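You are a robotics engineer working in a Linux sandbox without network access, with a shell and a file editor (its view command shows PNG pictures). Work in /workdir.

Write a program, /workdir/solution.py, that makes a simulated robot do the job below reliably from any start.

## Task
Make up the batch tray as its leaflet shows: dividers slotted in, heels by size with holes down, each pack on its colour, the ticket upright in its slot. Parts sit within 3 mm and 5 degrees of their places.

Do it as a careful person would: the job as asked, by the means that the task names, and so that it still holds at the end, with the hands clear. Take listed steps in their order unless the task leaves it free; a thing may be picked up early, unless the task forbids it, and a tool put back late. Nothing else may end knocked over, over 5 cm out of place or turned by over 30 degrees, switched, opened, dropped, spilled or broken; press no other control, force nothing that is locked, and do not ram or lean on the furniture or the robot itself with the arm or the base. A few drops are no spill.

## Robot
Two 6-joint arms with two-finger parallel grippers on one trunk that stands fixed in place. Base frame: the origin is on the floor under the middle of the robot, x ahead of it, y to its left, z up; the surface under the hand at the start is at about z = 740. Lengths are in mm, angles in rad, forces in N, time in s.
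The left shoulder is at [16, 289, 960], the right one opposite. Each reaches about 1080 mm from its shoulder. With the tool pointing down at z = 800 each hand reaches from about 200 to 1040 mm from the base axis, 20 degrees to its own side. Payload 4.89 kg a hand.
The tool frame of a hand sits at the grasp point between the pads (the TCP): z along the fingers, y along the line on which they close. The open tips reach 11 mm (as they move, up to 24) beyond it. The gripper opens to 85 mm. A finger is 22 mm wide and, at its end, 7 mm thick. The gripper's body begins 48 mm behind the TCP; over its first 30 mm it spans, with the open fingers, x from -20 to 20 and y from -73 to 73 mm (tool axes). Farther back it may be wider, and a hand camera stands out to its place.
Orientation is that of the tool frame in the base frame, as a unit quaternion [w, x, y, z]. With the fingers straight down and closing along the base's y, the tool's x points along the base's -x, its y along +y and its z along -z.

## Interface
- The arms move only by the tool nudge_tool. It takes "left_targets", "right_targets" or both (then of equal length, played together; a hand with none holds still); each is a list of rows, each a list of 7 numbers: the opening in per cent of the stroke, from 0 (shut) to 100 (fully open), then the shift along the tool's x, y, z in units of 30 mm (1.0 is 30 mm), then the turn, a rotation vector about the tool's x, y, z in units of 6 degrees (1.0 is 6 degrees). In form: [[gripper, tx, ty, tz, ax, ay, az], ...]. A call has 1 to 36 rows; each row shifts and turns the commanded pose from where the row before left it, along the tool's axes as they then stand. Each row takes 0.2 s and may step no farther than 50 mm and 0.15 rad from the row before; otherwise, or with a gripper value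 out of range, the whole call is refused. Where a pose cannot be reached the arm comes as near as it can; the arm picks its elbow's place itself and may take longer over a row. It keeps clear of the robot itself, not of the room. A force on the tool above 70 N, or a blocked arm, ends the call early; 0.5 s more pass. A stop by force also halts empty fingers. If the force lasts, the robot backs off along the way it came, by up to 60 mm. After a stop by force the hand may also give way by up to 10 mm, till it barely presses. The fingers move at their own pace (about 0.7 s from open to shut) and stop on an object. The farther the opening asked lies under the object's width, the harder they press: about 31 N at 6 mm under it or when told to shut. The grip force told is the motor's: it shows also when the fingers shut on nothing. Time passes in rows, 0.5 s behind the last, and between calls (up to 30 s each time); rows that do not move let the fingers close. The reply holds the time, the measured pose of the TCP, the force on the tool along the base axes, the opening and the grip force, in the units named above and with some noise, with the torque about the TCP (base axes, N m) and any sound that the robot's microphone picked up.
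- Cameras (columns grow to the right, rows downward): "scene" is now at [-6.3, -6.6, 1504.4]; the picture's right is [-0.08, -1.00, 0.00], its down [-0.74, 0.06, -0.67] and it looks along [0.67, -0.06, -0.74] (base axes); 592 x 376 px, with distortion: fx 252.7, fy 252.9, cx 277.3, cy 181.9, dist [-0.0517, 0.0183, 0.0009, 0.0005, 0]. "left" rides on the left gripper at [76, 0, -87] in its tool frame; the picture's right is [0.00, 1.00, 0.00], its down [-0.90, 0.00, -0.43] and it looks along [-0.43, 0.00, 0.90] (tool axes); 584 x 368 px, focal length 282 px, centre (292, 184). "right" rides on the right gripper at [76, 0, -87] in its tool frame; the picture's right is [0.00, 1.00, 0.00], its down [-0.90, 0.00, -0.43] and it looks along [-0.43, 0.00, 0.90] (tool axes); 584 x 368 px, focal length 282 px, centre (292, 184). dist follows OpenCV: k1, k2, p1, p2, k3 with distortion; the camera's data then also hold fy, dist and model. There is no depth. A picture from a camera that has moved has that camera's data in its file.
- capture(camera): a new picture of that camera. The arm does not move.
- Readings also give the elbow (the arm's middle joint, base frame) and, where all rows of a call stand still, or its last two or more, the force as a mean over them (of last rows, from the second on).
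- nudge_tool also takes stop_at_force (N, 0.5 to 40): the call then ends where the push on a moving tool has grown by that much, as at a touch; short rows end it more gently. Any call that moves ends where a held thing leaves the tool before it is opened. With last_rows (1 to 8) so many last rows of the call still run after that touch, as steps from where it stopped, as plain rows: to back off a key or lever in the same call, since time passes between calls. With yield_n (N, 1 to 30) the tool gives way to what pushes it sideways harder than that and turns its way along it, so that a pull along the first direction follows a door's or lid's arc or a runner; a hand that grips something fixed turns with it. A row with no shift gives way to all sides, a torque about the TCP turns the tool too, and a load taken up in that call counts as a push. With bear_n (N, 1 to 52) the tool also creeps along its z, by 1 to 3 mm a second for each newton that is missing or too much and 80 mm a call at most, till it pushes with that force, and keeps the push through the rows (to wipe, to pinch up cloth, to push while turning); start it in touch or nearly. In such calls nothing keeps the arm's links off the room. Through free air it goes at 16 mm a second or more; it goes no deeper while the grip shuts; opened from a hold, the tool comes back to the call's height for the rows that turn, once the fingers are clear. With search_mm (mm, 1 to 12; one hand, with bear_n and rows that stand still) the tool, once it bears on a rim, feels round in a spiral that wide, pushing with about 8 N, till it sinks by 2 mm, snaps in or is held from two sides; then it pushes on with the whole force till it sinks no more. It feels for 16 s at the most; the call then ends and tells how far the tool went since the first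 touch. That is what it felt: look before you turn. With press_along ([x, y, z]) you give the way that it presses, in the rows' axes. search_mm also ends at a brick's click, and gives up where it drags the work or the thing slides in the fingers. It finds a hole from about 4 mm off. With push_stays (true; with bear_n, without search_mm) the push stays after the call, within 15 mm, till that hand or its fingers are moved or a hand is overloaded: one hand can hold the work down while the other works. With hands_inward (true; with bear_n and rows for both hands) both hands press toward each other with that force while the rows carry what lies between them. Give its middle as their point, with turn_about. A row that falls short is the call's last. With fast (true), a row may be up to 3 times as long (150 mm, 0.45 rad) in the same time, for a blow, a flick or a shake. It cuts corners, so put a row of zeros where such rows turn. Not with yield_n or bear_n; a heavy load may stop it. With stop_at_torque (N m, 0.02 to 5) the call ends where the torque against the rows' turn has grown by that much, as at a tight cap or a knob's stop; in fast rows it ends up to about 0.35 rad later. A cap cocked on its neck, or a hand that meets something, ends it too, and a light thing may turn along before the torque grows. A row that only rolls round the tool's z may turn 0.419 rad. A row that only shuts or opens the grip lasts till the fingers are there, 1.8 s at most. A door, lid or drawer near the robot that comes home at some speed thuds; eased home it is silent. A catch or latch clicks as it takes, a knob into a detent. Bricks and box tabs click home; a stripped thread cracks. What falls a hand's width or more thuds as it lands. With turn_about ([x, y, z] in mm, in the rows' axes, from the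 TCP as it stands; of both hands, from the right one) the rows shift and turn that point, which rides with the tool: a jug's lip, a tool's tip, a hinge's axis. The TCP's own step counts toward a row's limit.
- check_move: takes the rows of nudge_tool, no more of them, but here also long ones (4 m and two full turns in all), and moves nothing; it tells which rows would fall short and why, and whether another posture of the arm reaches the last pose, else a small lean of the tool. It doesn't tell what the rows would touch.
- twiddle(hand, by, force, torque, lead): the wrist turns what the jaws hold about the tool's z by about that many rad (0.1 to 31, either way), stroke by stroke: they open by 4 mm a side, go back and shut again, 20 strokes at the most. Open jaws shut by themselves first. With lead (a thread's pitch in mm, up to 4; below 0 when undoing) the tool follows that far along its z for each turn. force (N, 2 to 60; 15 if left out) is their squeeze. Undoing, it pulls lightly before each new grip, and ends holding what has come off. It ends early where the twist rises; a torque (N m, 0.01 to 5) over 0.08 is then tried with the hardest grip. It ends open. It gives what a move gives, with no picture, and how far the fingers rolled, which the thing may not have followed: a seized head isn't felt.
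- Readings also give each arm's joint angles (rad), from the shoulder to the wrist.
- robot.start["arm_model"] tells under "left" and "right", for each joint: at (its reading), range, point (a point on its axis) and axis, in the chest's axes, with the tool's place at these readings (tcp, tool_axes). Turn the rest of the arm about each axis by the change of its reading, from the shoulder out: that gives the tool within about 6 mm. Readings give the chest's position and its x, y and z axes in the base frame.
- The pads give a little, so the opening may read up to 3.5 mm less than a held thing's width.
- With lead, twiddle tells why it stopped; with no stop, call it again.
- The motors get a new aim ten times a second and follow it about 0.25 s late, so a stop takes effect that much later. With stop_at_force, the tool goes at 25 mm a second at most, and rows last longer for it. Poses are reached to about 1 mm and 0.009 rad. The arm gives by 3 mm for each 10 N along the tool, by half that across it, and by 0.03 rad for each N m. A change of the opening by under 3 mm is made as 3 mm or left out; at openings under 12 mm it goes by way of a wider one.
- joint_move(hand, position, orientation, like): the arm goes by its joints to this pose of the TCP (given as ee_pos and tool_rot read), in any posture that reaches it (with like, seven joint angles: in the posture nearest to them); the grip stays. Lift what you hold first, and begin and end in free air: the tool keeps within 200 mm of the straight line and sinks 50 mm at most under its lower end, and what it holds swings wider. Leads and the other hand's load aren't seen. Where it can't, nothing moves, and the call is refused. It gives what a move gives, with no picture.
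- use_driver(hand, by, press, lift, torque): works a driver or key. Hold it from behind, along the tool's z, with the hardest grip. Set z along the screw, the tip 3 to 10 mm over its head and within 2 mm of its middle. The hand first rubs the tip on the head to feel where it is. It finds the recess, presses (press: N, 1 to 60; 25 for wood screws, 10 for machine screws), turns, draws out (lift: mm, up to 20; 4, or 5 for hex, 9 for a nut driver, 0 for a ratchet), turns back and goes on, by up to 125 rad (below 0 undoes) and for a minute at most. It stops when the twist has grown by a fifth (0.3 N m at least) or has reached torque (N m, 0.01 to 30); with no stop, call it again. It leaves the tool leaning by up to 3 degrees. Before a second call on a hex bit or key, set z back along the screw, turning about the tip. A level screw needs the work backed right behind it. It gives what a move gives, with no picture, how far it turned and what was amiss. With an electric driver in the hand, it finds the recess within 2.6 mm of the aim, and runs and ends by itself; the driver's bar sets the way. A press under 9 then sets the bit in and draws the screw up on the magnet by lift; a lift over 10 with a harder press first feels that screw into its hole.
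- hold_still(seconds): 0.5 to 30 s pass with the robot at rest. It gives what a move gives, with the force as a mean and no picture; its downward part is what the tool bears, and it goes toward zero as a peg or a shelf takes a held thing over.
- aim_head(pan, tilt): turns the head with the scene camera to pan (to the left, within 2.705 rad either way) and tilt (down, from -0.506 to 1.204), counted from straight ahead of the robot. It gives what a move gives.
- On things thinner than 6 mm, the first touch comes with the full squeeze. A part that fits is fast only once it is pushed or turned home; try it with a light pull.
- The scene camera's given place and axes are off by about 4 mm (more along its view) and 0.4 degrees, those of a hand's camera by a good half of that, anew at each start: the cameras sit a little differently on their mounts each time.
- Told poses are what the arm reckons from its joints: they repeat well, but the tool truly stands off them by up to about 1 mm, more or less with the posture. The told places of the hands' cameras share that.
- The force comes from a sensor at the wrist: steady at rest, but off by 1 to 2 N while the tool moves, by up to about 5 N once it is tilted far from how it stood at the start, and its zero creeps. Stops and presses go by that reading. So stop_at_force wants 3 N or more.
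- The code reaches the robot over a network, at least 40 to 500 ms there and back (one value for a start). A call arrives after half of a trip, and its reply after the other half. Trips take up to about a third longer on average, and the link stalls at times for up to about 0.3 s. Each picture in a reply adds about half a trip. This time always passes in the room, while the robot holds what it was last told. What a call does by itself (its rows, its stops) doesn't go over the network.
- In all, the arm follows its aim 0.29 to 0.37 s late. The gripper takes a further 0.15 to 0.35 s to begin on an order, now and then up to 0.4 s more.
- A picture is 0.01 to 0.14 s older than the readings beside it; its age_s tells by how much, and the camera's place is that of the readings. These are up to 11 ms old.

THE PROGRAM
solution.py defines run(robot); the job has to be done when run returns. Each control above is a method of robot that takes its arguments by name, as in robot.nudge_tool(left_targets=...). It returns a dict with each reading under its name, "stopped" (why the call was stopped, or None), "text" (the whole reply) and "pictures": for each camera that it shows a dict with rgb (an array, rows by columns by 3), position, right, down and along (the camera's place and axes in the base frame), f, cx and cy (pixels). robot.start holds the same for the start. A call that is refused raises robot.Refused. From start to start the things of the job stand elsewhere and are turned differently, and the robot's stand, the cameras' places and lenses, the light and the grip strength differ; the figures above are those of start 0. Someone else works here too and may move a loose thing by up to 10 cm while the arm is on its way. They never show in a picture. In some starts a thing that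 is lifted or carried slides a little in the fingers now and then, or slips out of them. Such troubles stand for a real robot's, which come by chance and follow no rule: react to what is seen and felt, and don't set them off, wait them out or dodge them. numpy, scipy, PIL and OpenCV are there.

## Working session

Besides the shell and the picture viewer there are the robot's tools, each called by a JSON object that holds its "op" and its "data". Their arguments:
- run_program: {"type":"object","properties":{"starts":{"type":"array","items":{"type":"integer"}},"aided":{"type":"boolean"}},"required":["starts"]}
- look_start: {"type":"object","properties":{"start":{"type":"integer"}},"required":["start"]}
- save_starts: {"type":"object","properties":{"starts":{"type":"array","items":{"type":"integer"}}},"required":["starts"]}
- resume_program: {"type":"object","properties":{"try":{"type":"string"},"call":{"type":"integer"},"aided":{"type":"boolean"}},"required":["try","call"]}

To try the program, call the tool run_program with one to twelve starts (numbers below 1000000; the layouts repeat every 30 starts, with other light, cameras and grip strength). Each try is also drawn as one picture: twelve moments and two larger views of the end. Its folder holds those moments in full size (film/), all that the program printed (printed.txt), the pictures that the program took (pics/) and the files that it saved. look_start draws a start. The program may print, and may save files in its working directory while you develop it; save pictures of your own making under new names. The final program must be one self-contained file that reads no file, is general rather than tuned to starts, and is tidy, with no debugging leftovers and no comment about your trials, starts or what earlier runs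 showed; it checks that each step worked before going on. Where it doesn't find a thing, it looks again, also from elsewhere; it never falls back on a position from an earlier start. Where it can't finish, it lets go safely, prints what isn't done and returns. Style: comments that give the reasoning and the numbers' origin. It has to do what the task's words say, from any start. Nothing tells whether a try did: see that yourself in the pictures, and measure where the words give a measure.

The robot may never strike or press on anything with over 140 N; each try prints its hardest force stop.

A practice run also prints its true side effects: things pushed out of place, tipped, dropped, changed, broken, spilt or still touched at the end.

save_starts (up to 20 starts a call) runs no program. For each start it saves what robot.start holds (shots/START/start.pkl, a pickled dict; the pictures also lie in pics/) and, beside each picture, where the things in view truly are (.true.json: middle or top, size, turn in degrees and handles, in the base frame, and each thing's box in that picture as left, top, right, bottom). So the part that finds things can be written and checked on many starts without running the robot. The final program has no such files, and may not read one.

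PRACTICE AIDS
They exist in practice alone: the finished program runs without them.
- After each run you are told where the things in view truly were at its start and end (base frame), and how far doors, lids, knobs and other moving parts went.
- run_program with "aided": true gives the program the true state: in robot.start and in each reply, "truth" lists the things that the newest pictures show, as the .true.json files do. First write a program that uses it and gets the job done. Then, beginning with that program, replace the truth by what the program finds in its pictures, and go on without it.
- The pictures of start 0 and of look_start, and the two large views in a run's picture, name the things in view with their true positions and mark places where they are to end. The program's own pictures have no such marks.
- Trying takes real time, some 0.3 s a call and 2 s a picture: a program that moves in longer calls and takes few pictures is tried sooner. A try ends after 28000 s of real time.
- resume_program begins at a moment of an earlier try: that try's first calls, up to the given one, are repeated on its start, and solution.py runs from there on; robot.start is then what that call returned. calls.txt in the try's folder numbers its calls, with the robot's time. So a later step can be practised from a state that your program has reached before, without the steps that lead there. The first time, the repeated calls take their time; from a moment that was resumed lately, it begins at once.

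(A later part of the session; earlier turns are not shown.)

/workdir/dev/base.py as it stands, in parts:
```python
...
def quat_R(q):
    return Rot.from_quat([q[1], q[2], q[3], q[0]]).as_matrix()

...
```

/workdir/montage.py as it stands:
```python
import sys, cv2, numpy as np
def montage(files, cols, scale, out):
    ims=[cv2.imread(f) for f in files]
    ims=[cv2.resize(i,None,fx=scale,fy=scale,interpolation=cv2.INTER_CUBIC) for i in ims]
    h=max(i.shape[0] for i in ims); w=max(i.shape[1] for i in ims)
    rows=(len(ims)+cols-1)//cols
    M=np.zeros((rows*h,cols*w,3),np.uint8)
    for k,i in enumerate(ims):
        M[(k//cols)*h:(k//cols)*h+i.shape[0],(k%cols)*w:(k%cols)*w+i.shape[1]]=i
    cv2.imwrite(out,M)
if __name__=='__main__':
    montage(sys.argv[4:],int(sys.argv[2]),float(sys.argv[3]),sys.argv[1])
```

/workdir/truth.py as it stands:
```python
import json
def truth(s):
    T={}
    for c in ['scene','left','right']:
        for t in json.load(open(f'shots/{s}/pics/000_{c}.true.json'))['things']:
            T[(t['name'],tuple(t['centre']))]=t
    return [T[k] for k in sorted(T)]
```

View /workdir/v/a.png

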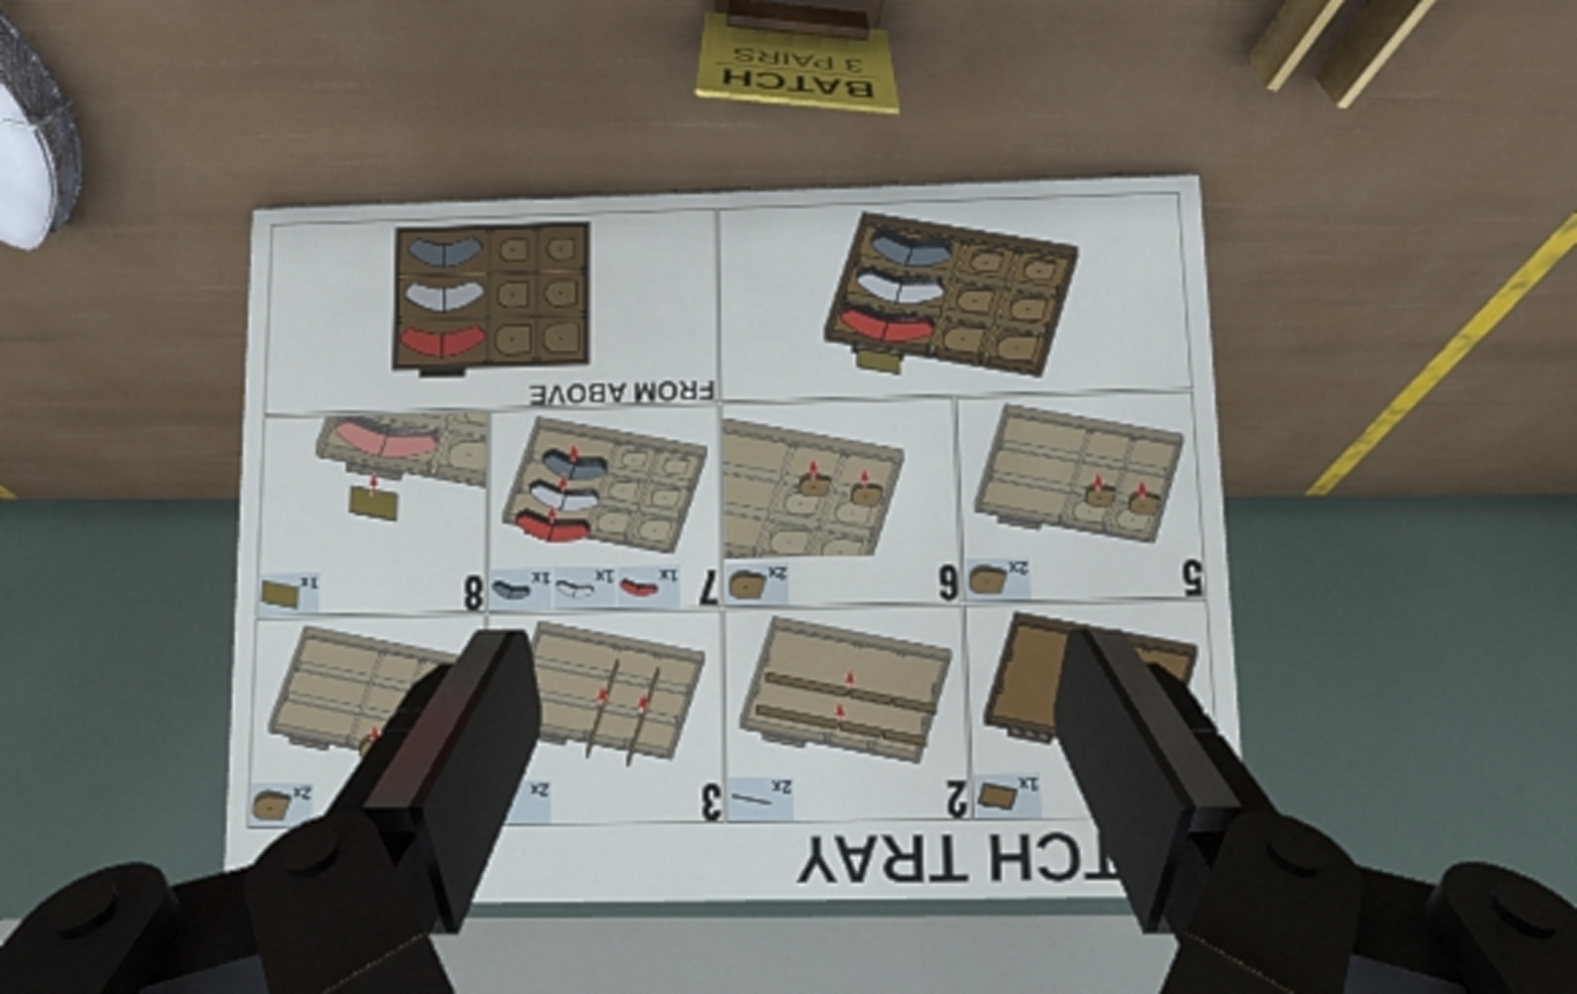

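View /workdir/v/b.png

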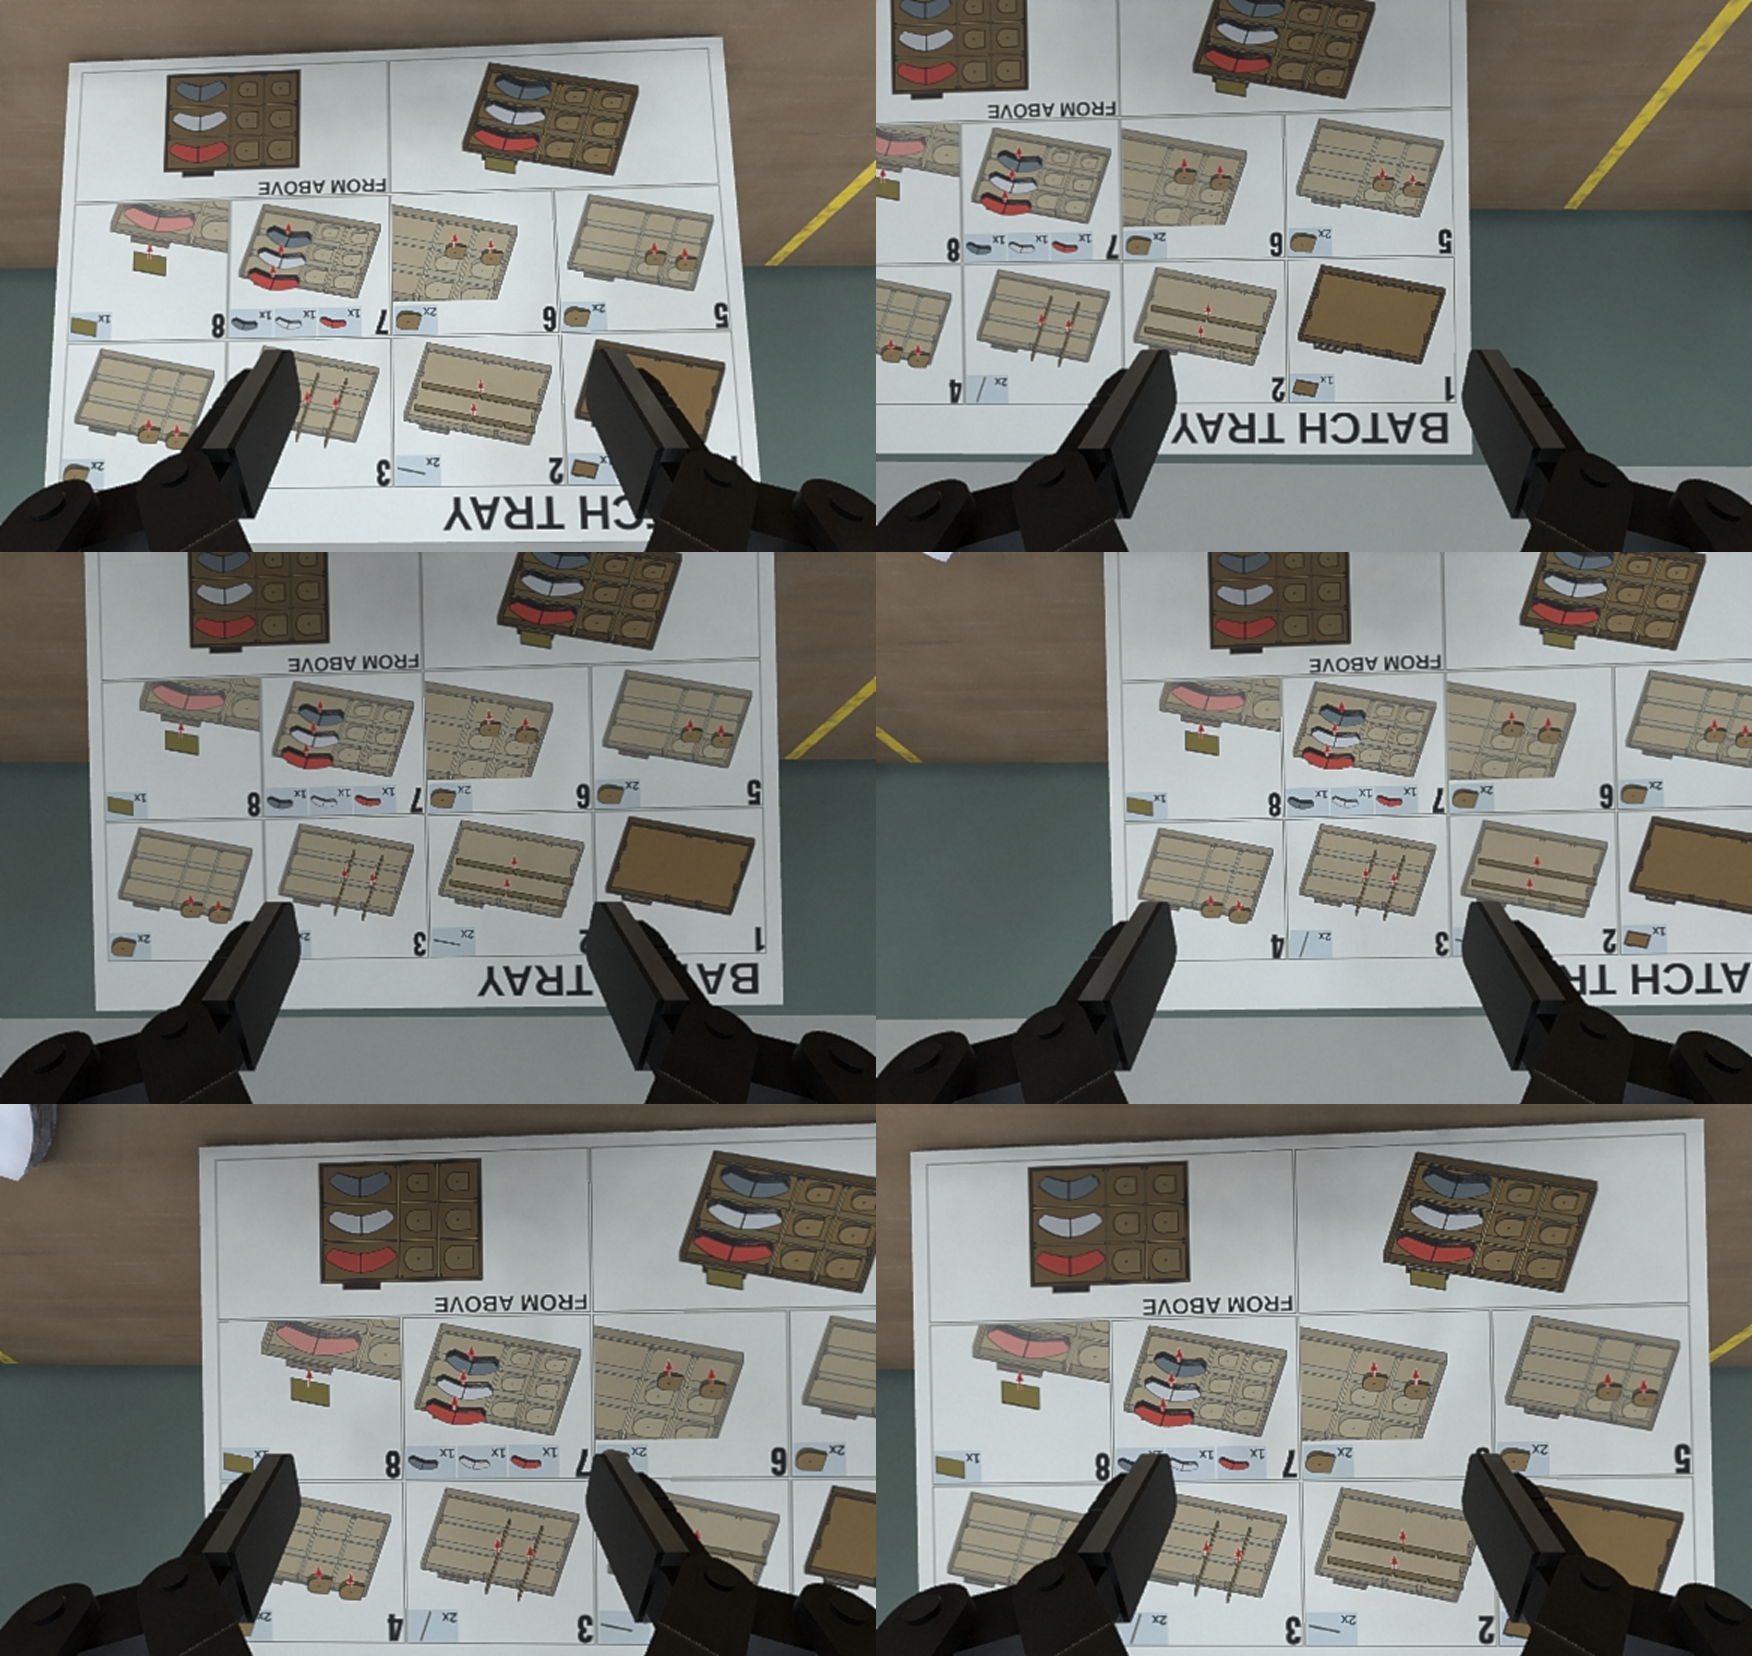

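View /workdir/runs/004_start0/film.png

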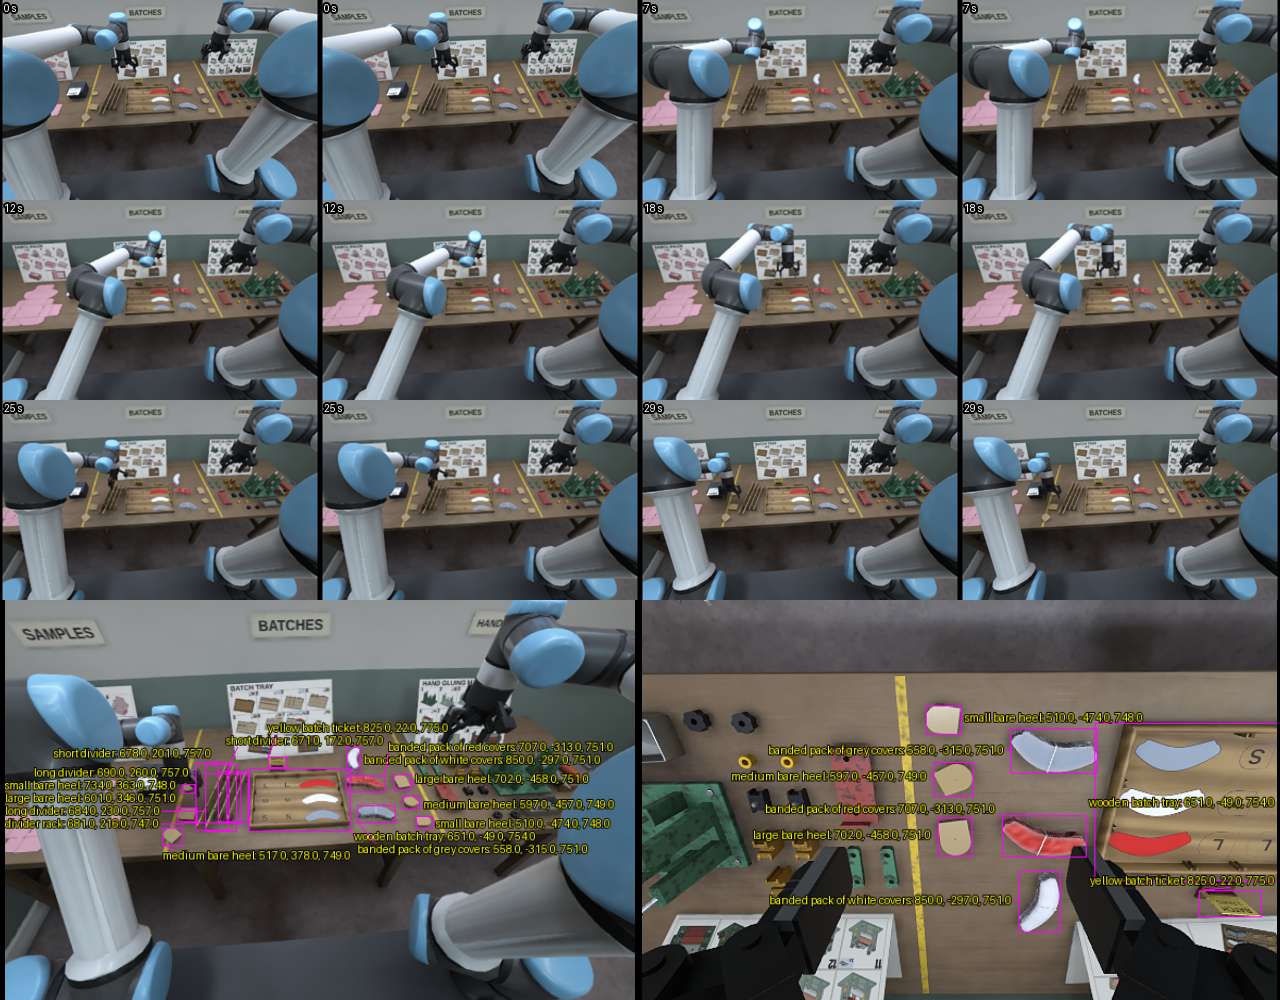

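```bash
cd /workdir/runs/004_start0/pics; python3 /workdir/montage.py /workdir/v/a.png 1 2.7 024_left.png; python3 /workdir/montage.py /workdir/v/b.png 2 1.6 022_left.png 026_left.png 029_left.png 031_left.png; python3 - <<'EOF'
import pickle
r=pickle.load(open('../heel0.pkl','rb'))
print(r['truth']); print({k:v for k,v in r['pictures']['left'].items() if k!='rgb'})
import cv2
im=cv2.imread('017_left.png')[::-1,::-1]
cv2.imwrite('/workdir/v/c.png',cv2.resize(im[120:350,40:560],None,fx=3.3,fy=3.3,interpolation=cv2.INTER_LANCZOS4))
EOF
```

```text
[{'name': 'wooden batch tray', 'centre': [651.0, -49.0, 754.0], 'size': [336.0, 264.0, 28.0], 'yaw': -91.0, 'tilt': 0, 'foot_top_z': [740.0, 768.0]}, {'name': 'small bare heel', 'centre': [510.0, -474.0, 748.0], 'size': [46.0, 39.0, 16.0], 'yaw': -98.0, 'tilt': 0, 'foot_top_z': [740.0, 756.0]}, {'name': 'small bare heel', 'centre': [734.0, 363.0, 748.0], 'size': [46.0, 39.0, 16.0], 'yaw': 123.0, 'tilt': 0, 'foot_top_z': [740.0, 756.0]}, {'name': 'banded pack of grey covers', 'centre': [558.0, -315.0, 751.0], 'size': [128.0, 50.0, 22.0], 'yaw': -101.0, 'tilt': 0, 'foot_top_z': [740.0, 762.0]}, {'name': 'medium bare heel', 'centre': [517.0, 378.0, 749.0], 'size': [53.0, 45.0, 19.0], 'yaw': 51.0, 'tilt': 0, 'foot_top_z': [740.0, 759.0]}, {'name': 'medium bare heel', 'centre': [597.0, -457.0, 749.0], 'size': [53.0, 45.0, 19.0], 'yaw': 116.0, 'tilt': 0, 'foot_top_z': [740.0, 759.0]}, {'name': 'banded pack of white covers', 'centre': [850.0, -297.0, 751.0], 'size': [136.0, 50.0, 22.0], 'yaw': -16.0, 'tilt': 0, 'foot_top_z': [740.0, 762.0]}, {'name': 'large bare heel', 'centre': [702.0, -458.0, 751.0], 'size': [60.0, 51.0, 22.0], 'yaw': 8.0, 'tilt': 0, 'foot_top_z': [740.0, 762.0]}, {'name': 'large bare heel', 'centre': [601.0, 346.0,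 751.0], 'size': [60.0, 51.0, 22.0], 'yaw': 88.0, 'tilt': 0, 'foot_top_z': [740.0, 762.0]}, {'name': 'banded pack of red covers', 'centre': [707.0, -313.0, 751.0], 'size': [146.0, 49.0, 22.0], 'yaw': -106.0, 'tilt': 0, 'foot_top_z': [740.0, 762.0]}, {'name': 'long divider', 'centre': [690.0, 260.0, 757.0], 'size': [319.0, 4.0, 22.0], 'yaw': -12.0, 'tilt': 0, 'foot_top_z': [746.0, 768.0]}, {'name': 'short divider', 'centre': [678.0, 201.0, 757.0], 'size': [233.0, 4.0, 22.0], 'yaw': -12.0, 'tilt': 0, 'foot_top_z': [746.0, 768.0]}, {'name': 'long divider', 'centre': [684.0, 230.0, 757.0], 'size': [319.0, 4.0, 22.0], 'yaw': -12.0, 'tilt': 0, 'foot_top_z': [746.0, 768.0]}, {'name': 'short divider', 'centre': [671.0, 172.0, 757.0], 'size': [233.0, 4.0, 22.0], 'yaw': -12.0, 'tilt': 0, 'foot_top_z': [746.0, 768.0]}, {'name': 'yellow batch ticket', 'centre': [825.0, 22.0, 775.0], 'size': [66.0, 2.0, 55.0], 'yaw': -95.0, 'tilt': 0, 'foot_top_z': [748.0, 803.0]}, {'name': 'divider rack', 'centre': [681.0, 216.0, 747.0], 'size': [110.0, 214.0, 15.0], 'yaw': -102.0, 'tilt': 0, 'foot_top_z': [740.0, 755.0]}]
{'position': array([600.4, 346.7, 921.5]), 'right': array([ 2.8e-03,  1.0e+00, -6.0e-04]), 'down': array([ 1.    , -0.0028,  0.0026]), 'along': array([ 2.6e-03, -6.0e-04, -1.0e+00]), 'f': 282.5, 'cx': 292.0, 'cy': 184.0, 'age_s': 0.026}
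```

View /workdir/v/a.png

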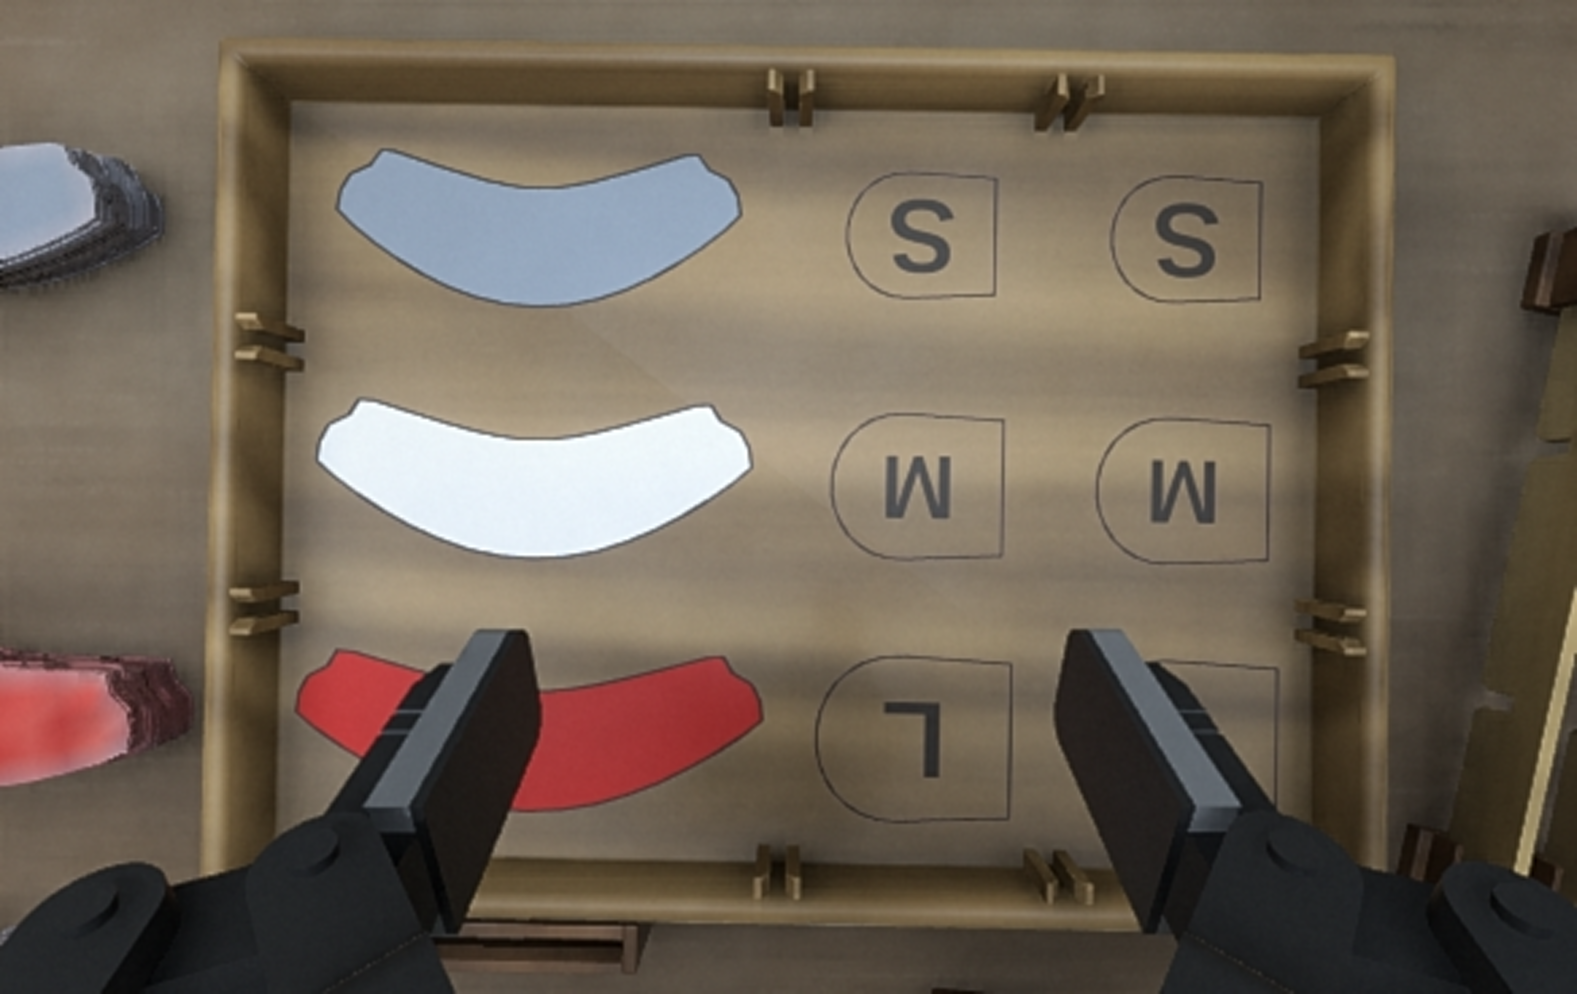

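View /workdir/v/b.png

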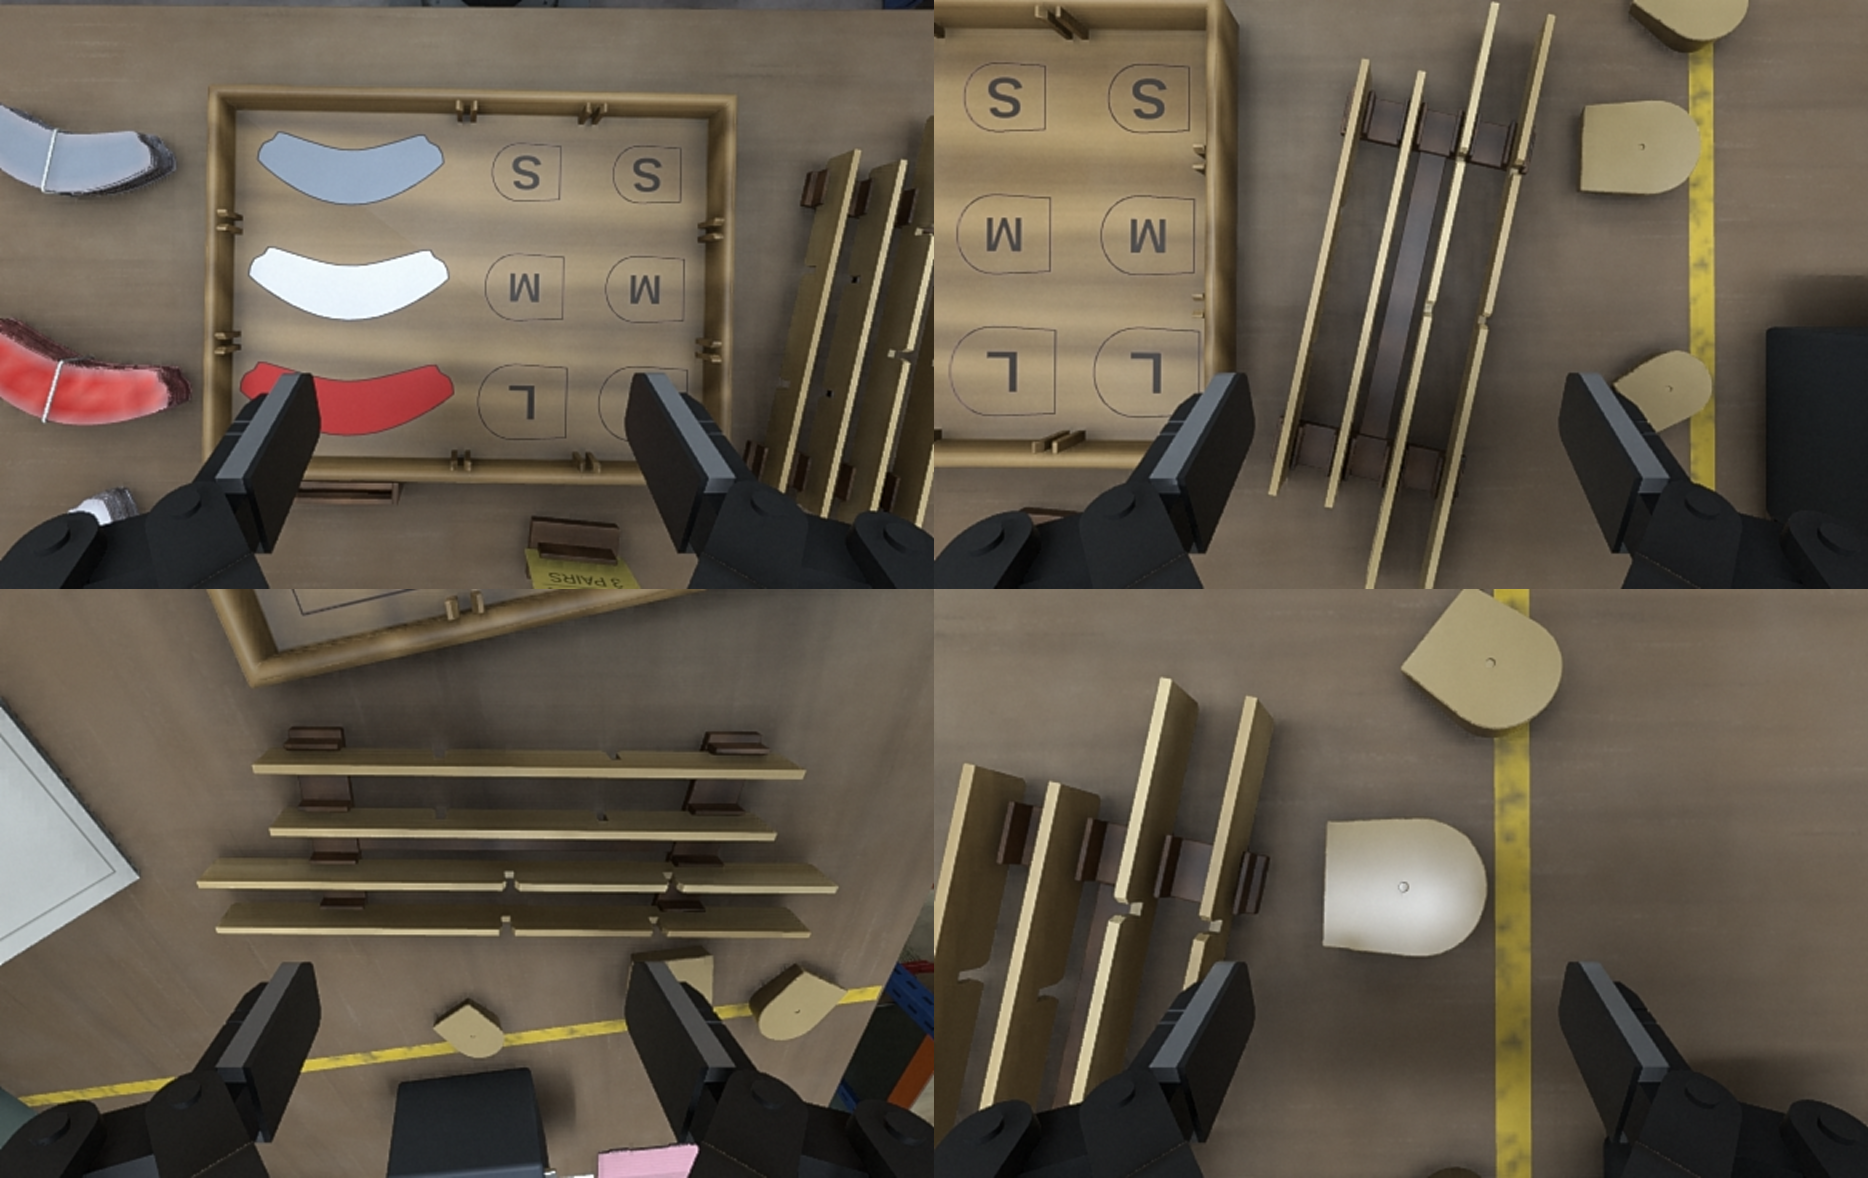

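View /workdir/v/c.png

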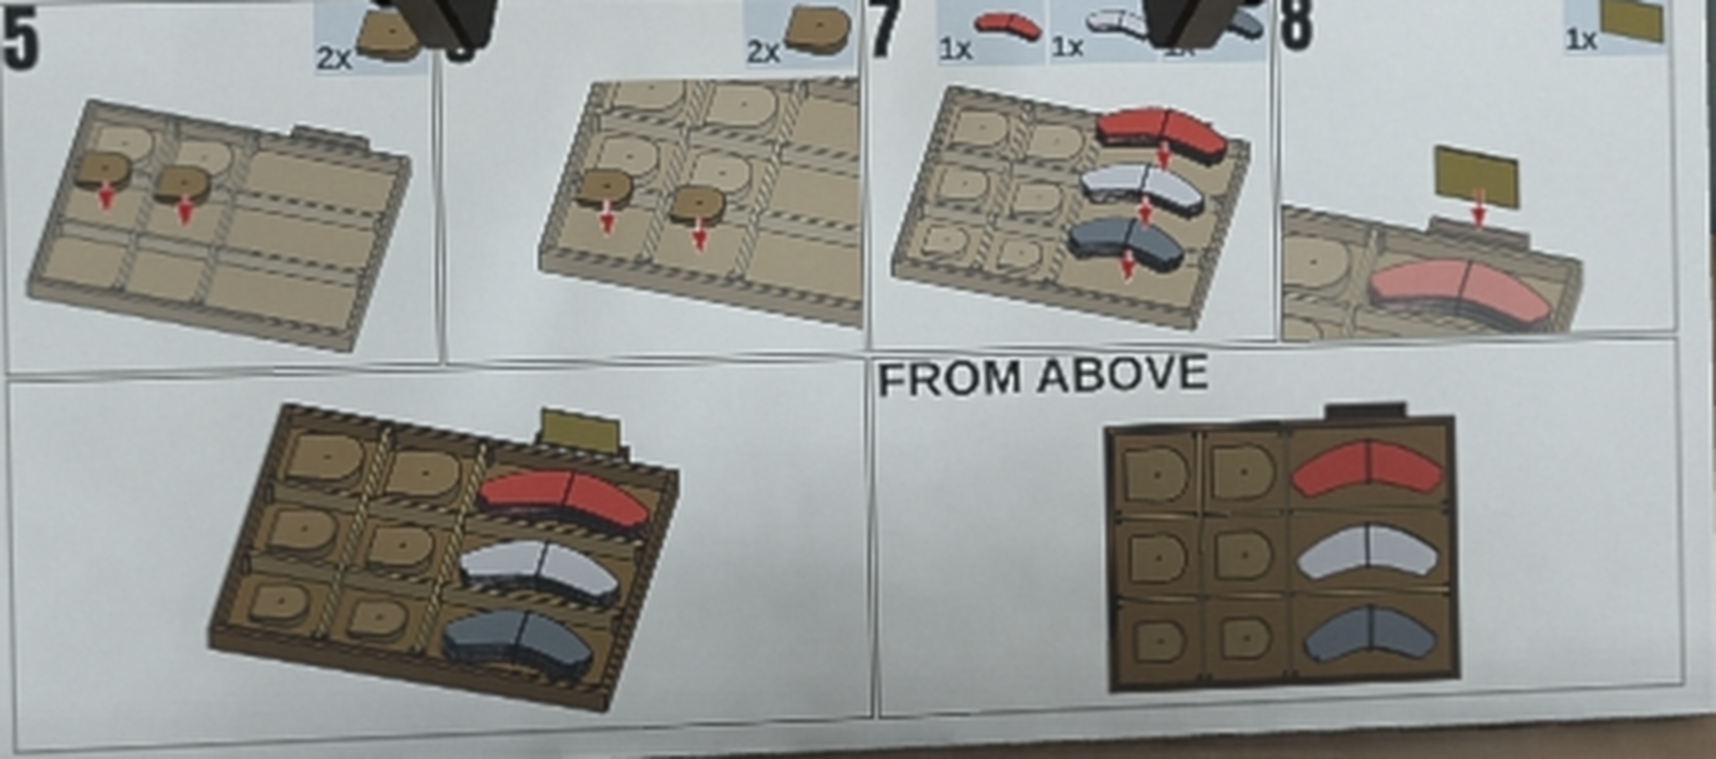

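```bash
cd /workdir; python3 - <<'EOF'
import sys; sys.path.insert(0,'dev')
from base import *
from truth import truth
np.set_printoptions(suppress=True,linewidth=200,precision=2)
for s in range(30):
    d=pickle.load(open(f'shots/{s}/start.pkl','rb'))
    out=[s]
    for h in ['left','right']:
        p=d['pictures'][h]; R=quat_R(d[h+'_tool_rot'])
        out+=[R.T@(p['position']-np.array(d[h+'_ee_pos'])), R.T@p['along'], p['f'],p['cx'],p['cy'],p['rgb'].shape[:2],'dist' in p]
    T=truth(s)
    print(*out, d['pictures']['scene']['f'], set(t['tilt'] for t in T), min(t['foot_top_z'][0] for t in T))
for s in [8,9,19,24,25]:
    print(s)
    for t in truth(s): print('   ',t['name'],t['centre'],t['yaw'],t['size'] if 'feed' in t['name'] else '')
EOF
python3 - <<'EOF'
import cv2,numpy as np
ims=[cv2.resize(cv2.imread(f'/workdir/shots/{s}/pics/000_{"left" if s%2 else "right"}.png'),None,fx=.75,fy=.75,interpolation=cv2.INTER_AREA) for s in range(1,21)]
cv2.imwrite(f'/workdir/v/a.png',np.vstack([np.hstack(ims[i:i+4]) for i in range(0,20,4)]))
EOF
```

```text
0 [ 76.9   0.  -87.7] [-0.43  0.    0.9 ] 282.5 292.0 184.0 (368, 584) False [ 74.62   0.6  -87.85] [-0.43 -0.    0.9 ] 282.5 292.0 184.0 (368, 584) False 252.7 {0} 740.0
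1 [ 77.3   0.2 -87.9] [-0.43 -0.    0.9 ] 282.5 292.0 184.0 (368, 584) False [ 74.8   0.6 -87.9] [-0.43 -0.    0.9 ] 282.5 292.0 184.0 (368, 584) False 297.5 {0} 740.0
2 [ 76.9   0.2 -87.9] [-0.43 -0.    0.9 ] 282.5 292.0 184.0 (368, 584) False [ 74.8    0.43 -87.8 ] [-0.43 -0.    0.9 ] 282.5 292.0 184.0 (368, 584) False 258.8 {0} 740.0
3 [ 76.92   0.05 -87.75] [-0.43 -0.    0.9 ] 282.5 292.0 184.0 (368, 584) False [ 74.8   0.7 -87.7] [-0.43 -0.    0.9 ] 282.5 292.0 184.0 (368, 584) False 284.9 {0} 740.0
4 [ 77.    0.  -87.8] [-0.43 -0.    0.9 ] 282.5 292.0 184.0 (368, 584) False [ 74.8   0.7 -87.9] [-0.43 -0.    0.9 ] 282.5 292.0 184.0 (368, 584) False 282.3 {0} 740.0
5 [ 77.   -0.2 -87.9] [-0.43 -0.    0.9 ] 282.5 292.0 184.0 (368, 584) False [ 74.8   0.6 -87.7] [-0.43 -0.    0.9 ] 282.5 292.0 184.0 (368, 584) False 250.6 {0} 740.0
6 [ 77.2   0.  -88. ] [-0.43  0.    0.9 ] 282.5 292.0 184.0 (368, 584) False [ 74.82   0.5  -87.95] [-0.43  0.    0.9 ] 282.5 292.0 184.0 (368, 584) False 271.5 {0} 740.0
7 [ 76.92  -0.18 -88.15] [-0.43  0.    0.9 ] 282.5 292.0 184.0 (368, 584) False [ 74.6   0.7 -87.7] [-0.43  0.    0.9 ] 282.5 292.0 184.0 (368, 584) False 317.4 {0} 740.0
8 [ 77.    -0.05 -87.9 ] [-0.43 -0.    0.9 ] 282.5 292.0 184.0 (368, 584) False [ 74.4   0.4 -87.9] [-0.43 -0.    0.9 ] 282.5 292.0 184.0 (368, 584) False 290.6 {0} 740.0
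9 [ 77.1   0.3 -87.7] [-0.43  0.    0.9 ] 282.5 292.0 184.0 (368, 584) False [ 74.9   0.7 -87.7] [-0.43  0.    0.9 ] 282.5 292.0 184.0 (368, 584) False 244.7 {0} 740.0
10 [ 76.8   0.2 -87.9] [-0.43 -0.    0.9 ] 282.5 292.0 184.0 (368, 584) False [ 74.6    0.32 -87.9 ] [-0.43 -0.    0.9 ] 282.5 292.0 184.0 (368, 584) False 261.8 {0} 740.0
11 [ 77.12  -0.11 -87.85] [-0.43  0.    0.9 ] 282.5 292.0 184.0 (368, 584) False [ 74.82   0.3  -87.85] [-0.43  0.    0.9 ] 282.5 292.0 184.0 (368, 584) False 265.4 {0} 740.0
12 [ 76.7    0.15 -88.  ] [-0.43  0.    0.9 ] 282.5 292.0 184.0 (368, 584) False [ 74.73   0.55 -88.05] [-0.43  0.    0.9 ] 282.5 292.0 184.0 (368, 584) False 336.2 {0} 740.0
13 [ 76.9   0.1 -88. ] [-0.43 -0.    0.9 ] 282.5 292.0 184.0 (368, 584) False [ 74.9    0.15 -87.9 ] [-0.43  0.    0.9 ] 282.5 292.0 184.0 (368, 584) False 253.5 {0} 740.0
14 [ 77.1   0.1 -87.8] [-0.43 -0.    0.9 ] 282.5 292.0 184.0 (368, 584) False [ 75.2   0.5 -87.5] [-0.43  0.    0.9 ] 282.5 292.0 184.0 (368, 584) False 287.7 {0} 740.0
15 [ 77.3   0.3 -87.5] [-0.43 -0.    0.9 ] 282.5 292.0 184.0 (368, 584) False [ 74.6    0.55 -87.9 ] [-0.43  0.    0.9 ] 282.5 292.0 184.0 (368, 584) False 329.5 {0} 740.0
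16 [ 77.1  -0.2 -88. ] [-0.43 -0.    0.9 ] 282.5 292.0 184.0 (368, 584) False [ 74.8   0.4 -88. ] [-0.43 -0.    0.9 ] 282.5 292.0 184.0 (368, 584) False 335.5 {0} 740.0
17 [ 76.9   0.1 -87.7] [-0.43  0.    0.9 ] 282.5 292.0 184.0 (368, 584) False [ 74.7   0.6 -88.1] [-0.43  0.    0.9 ] 282.5 292.0 184.0 (368, 584) False 279.8 {0} 740.0
18 [ 77.23   0.3  -87.55] [-0.43  0.    0.9 ] 282.5 292.0 184.0 (368, 584) False [ 74.82   0.35 -87.95] [-0.43  0.    0.9 ] 282.5 292.0 184.0 (368, 584) False 285.8 {0} 740.0
19 [ 77.3   -0.13 -88.  ] [-0.43  0.    0.9 ] 282.5 292.0 184.0 (368, 584) False [ 74.5   0.4 -87.6] [-0.43  0.    0.9 ] 282.5 292.0 184.0 (368, 584) False 328.2 {0} 740.0
20 [ 77.1   0.2 -88. ] [-0.43 -0.    0.9 ] 282.5 292.0 184.0 (368, 584) False [ 74.9   0.4 -87.8] [-0.43 -0.    0.9 ] 282.5 292.0 184.0 (368, 584) False 306.7 {0} 740.0
21 [ 77.12   0.   -88.15] [-0.43  0.    0.9 ] 282.5 292.0 184.0 (368, 584) False [ 74.78   0.5  -87.65] [-0.43  0.    0.9 ] 282.5 292.0 184.0 (368, 584) False 281.0 {0} 740.0
22 [ 76.7   -0.42 -87.7 ] [-0.43  0.    0.9 ] 282.5 292.0 184.0 (368, 584) False [ 74.72   0.7  -87.65] [-0.43  0.    0.9 ] 282.5 292.0 184.0 (368, 584) False 259.5 {0} 740.0
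23 [ 77.1   0.1 -87.9] [-0.43 -0.    0.9 ] 282.5 292.0 184.0 (368, 584) False [ 74.8    0.52 -87.6 ] [-0.43  0.    0.9 ] 282.5 292.0 184.0 (368, 584) False 302.6 {0} 740.0
24 [ 77.2  -0.1 -87.6] [-0.43  0.    0.9 ] 282.5 292.0 184.0 (368, 584) False [ 74.6   0.5 -88.1] [-0.43  0.    0.9 ] 282.5 292.0 184.0 (368, 584) False 275.8 {0} 740.0
25 [ 77.1   0.3 -88. ] [-0.43 -0.    0.9 ] 282.5 292.0 184.0 (368, 584) False [ 74.62   0.68 -87.95] [-0.43 -0.    0.9 ] 282.5 292.0 184.0 (368, 584) False 251.3 {0} 740.0
26 [ 76.9   -0.05 -88.  ] [-0.43 -0.    0.9 ] 282.5 292.0 184.0 (368, 584) False [ 74.68   0.68 -87.45] [-0.43 -0.    0.9 ] 282.5 292.0 184.0 (368, 584) False 281.6 {0} 740.0
27 [ 77.1    0.22 -88.3 ] [-0.43  0.    0.9 ] 282.5 292.0 184.0 (368, 584) False [ 74.7    0.35 -87.9 ] [-0.43  0.    0.9 ] 282.5 292.0 184.0 (368, 584) False 317.1 {0} 740.0
28 [ 77.2   0.2 -87.8] [-0.43  0.    0.9 ] 282.5 292.0 184.0 (368, 584) False [ 74.8    0.78 -87.9 ] [-0.43 -0.    0.9 ] 282.5 292.0 184.0 (368, 584) False 274.4 {0} 740.0
29 [ 76.9   0.1 -87.9] [-0.43  0.    0.9 ] 282.5 292.0 184.0 (368, 584) False [ 74.7   0.4 -87.9] [-0.43  0.    0.9 ] 282.5 292.0 184.0 (368, 584) False 273.8 {0} 740.0
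8
    banded pack of grey covers [630.0, -228.0, 751.0] 9.0 
    banded pack of red covers [750.0, -232.0, 751.0] -86.0 
    banded pack of white covers [877.0, -210.0, 751.0] -32.0 
    feed plate [710.0, -510.0, 761.0] 0.0 [128.0, 57.0, 18.0]
    large bare heel [781.0, 434.0, 751.0] -84.0 
    large bare heel [822.0, -375.0, 751.0] 76.0 
    long divider [749.0, 322.0, 757.0] 1.0 
    long divider [749.0, 352.0, 757.0] 1.0 
    medium bare heel [619.0, 509.0, 749.0] -33.0 
    medium bare heel [725.0, -365.0, 749.0] -80.0 
    short divider [750.0, 292.0, 757.0] 1.0 
    short divider [751.0, 262.0, 757.0] 1.0 
    small bare heel [620.0, -400.0, 748.0] -51.0 
    small bare heel [1016.0, 476.0, 748.0] -95.0 
    wooden batch tray [743.0, 56.0, 754.0] -87.0 
    yellow batch ticket [928.0, 36.0, 775.0] -96.0 
9
    banded pack of grey covers [582.0, 93.0, 751.0] -88.0 
    banded pack of red covers [786.0, -214.0, 751.0] 7.0 
    banded pack of white covers [988.0, -287.0, 751.0] -166.0 
    feed plate [710.0, -510.0, 761.0] 0.0 [128.0, 57.0, 18.0]
    large bare heel [670.0, 353.0, 751.0] -6.0 
    large bare heel [783.0, -339.0, 751.0] 101.0 
    long divider [877.0, 323.0, 757.0] -6.0 
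    long divider [880.0, 353.0, 757.0] -6.0 
    medium bare heel [663.0, 529.0, 749.0] 180.0 
    medium bare heel [856.0, -337.0, 749.0] 87.0 
    short divider [871.0, 264.0, 757.0] -6.0 
    short divider [874.0, 293.0, 757.0] -6.0 
    small bare heel [664.0, -380.0, 748.0] -4.0 
    small bare heel [905.0, 465.0, 748.0] -172.0 
    wooden batch tray [757.0, 40.0, 754.0] -90.0 
    yellow batch ticket [954.0, 37.0, 775.0] -92.0 
19
    banded pack of grey covers [753.0, -228.0, 751.0] -8.0 
    banded pack of red covers [959.0, -346.0, 751.0] 7.0 
    banded pack of white covers [989.0, -33.0, 751.0] -94.0 
    feed plate [760.0, -510.0, 761.0] 0.0 [128.0, 57.0, 18.0]
    large bare heel [756.0, 439.0, 751.0] -157.0 
    large bare heel [898.0, -210.0, 751.0] 66.0 
    long divider [805.0, 320.0, 757.0] 0.0 
    long divider [805.0, 350.0, 757.0] 0.0 
    medium bare heel [676.0, 467.0, 749.0] -99.0 
    medium bare heel [824.0, -322.0, 749.0] 74.0 
    short divider [805.0, 260.0, 757.0] 0.0 
    short divider [805.0, 290.0, 757.0] 0.0 
    small bare heel [684.0, -342.0, 748.0] 15.0 
    small bare heel [1005.0, 426.0, 748.0] 47.0 
    wooden batch tray [778.0, 46.0, 754.0] -100.0 
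    yellow batch ticket [992.0, 174.0, 775.0] -100.0 
24
    banded pack of grey covers [684.0, -273.0, 751.0] 122.0 
    banded pack of red covers [801.0, -243.0, 751.0] -74.0 
    banded pack of white covers [939.0, -273.0, 751.0] -130.0 
    feed plate [760.0, -510.0, 761.0] 0.0 [128.0, 57.0, 18.0]
    large bare heel [766.0, 462.0, 751.0] 7.0 
    large bare heel [940.0, -399.0, 751.0] -59.0 
    long divider [805.0, 320.0, 757.0] 0.0 
    long divider [805.0, 350.0, 757.0] 0.0 
    medium bare heel [740.0, 560.0, 749.0] 59.0 
    medium bare heel [808.0, -427.0, 749.0] 157.0 
    short divider [805.0, 260.0, 757.0] 0.0 
    short divider [805.0, 290.0, 757.0] 0.0 
    small bare heel [725.0, -421.0, 748.0] 123.0 
    small bare heel [843.0, 404.0, 748.0] -24.0 
    wooden batch tray [760.0, 48.0, 754.0] 100.0 
    yellow batch ticket [989.0, 202.0, 775.0] -90.0 
25
    banded pack of grey covers [634.0, -359.0, 751.0] -103.0 
    banded pack of red covers [752.0, -401.0, 751.0] -109.0 
    banded pack of white covers [899.0, -384.0, 751.0] -169.0 
    feed plate [710.0, -660.0, 761.0] 0.0 [128.0, 57.0, 18.0]
    large bare heel [756.0, 315.0, 751.0] -80.0 
    large bare heel [836.0, -552.0, 751.0] 43.0 
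    long divider [775.0, 174.0, 757.0] 1.0 
    long divider [775.0, 204.0, 757.0] 1.0 
    medium bare heel [633.0, 286.0, 749.0] 100.0 
    medium bare heel [735.0, -529.0, 749.0] -49.0 
    short divider [776.0, 114.0, 757.0] 1.0 
    short divider [776.0, 144.0, 757.0] 1.0 
    small bare heel [612.0, -527.0, 748.0] 122.0 
    small bare heel [984.0, 236.0, 748.0] -15.0 
    wooden batch tray [737.0, -94.0, 754.0] -85.0 
    yellow batch ticket [921.0, -83.0, 775.0] -96.0 
```

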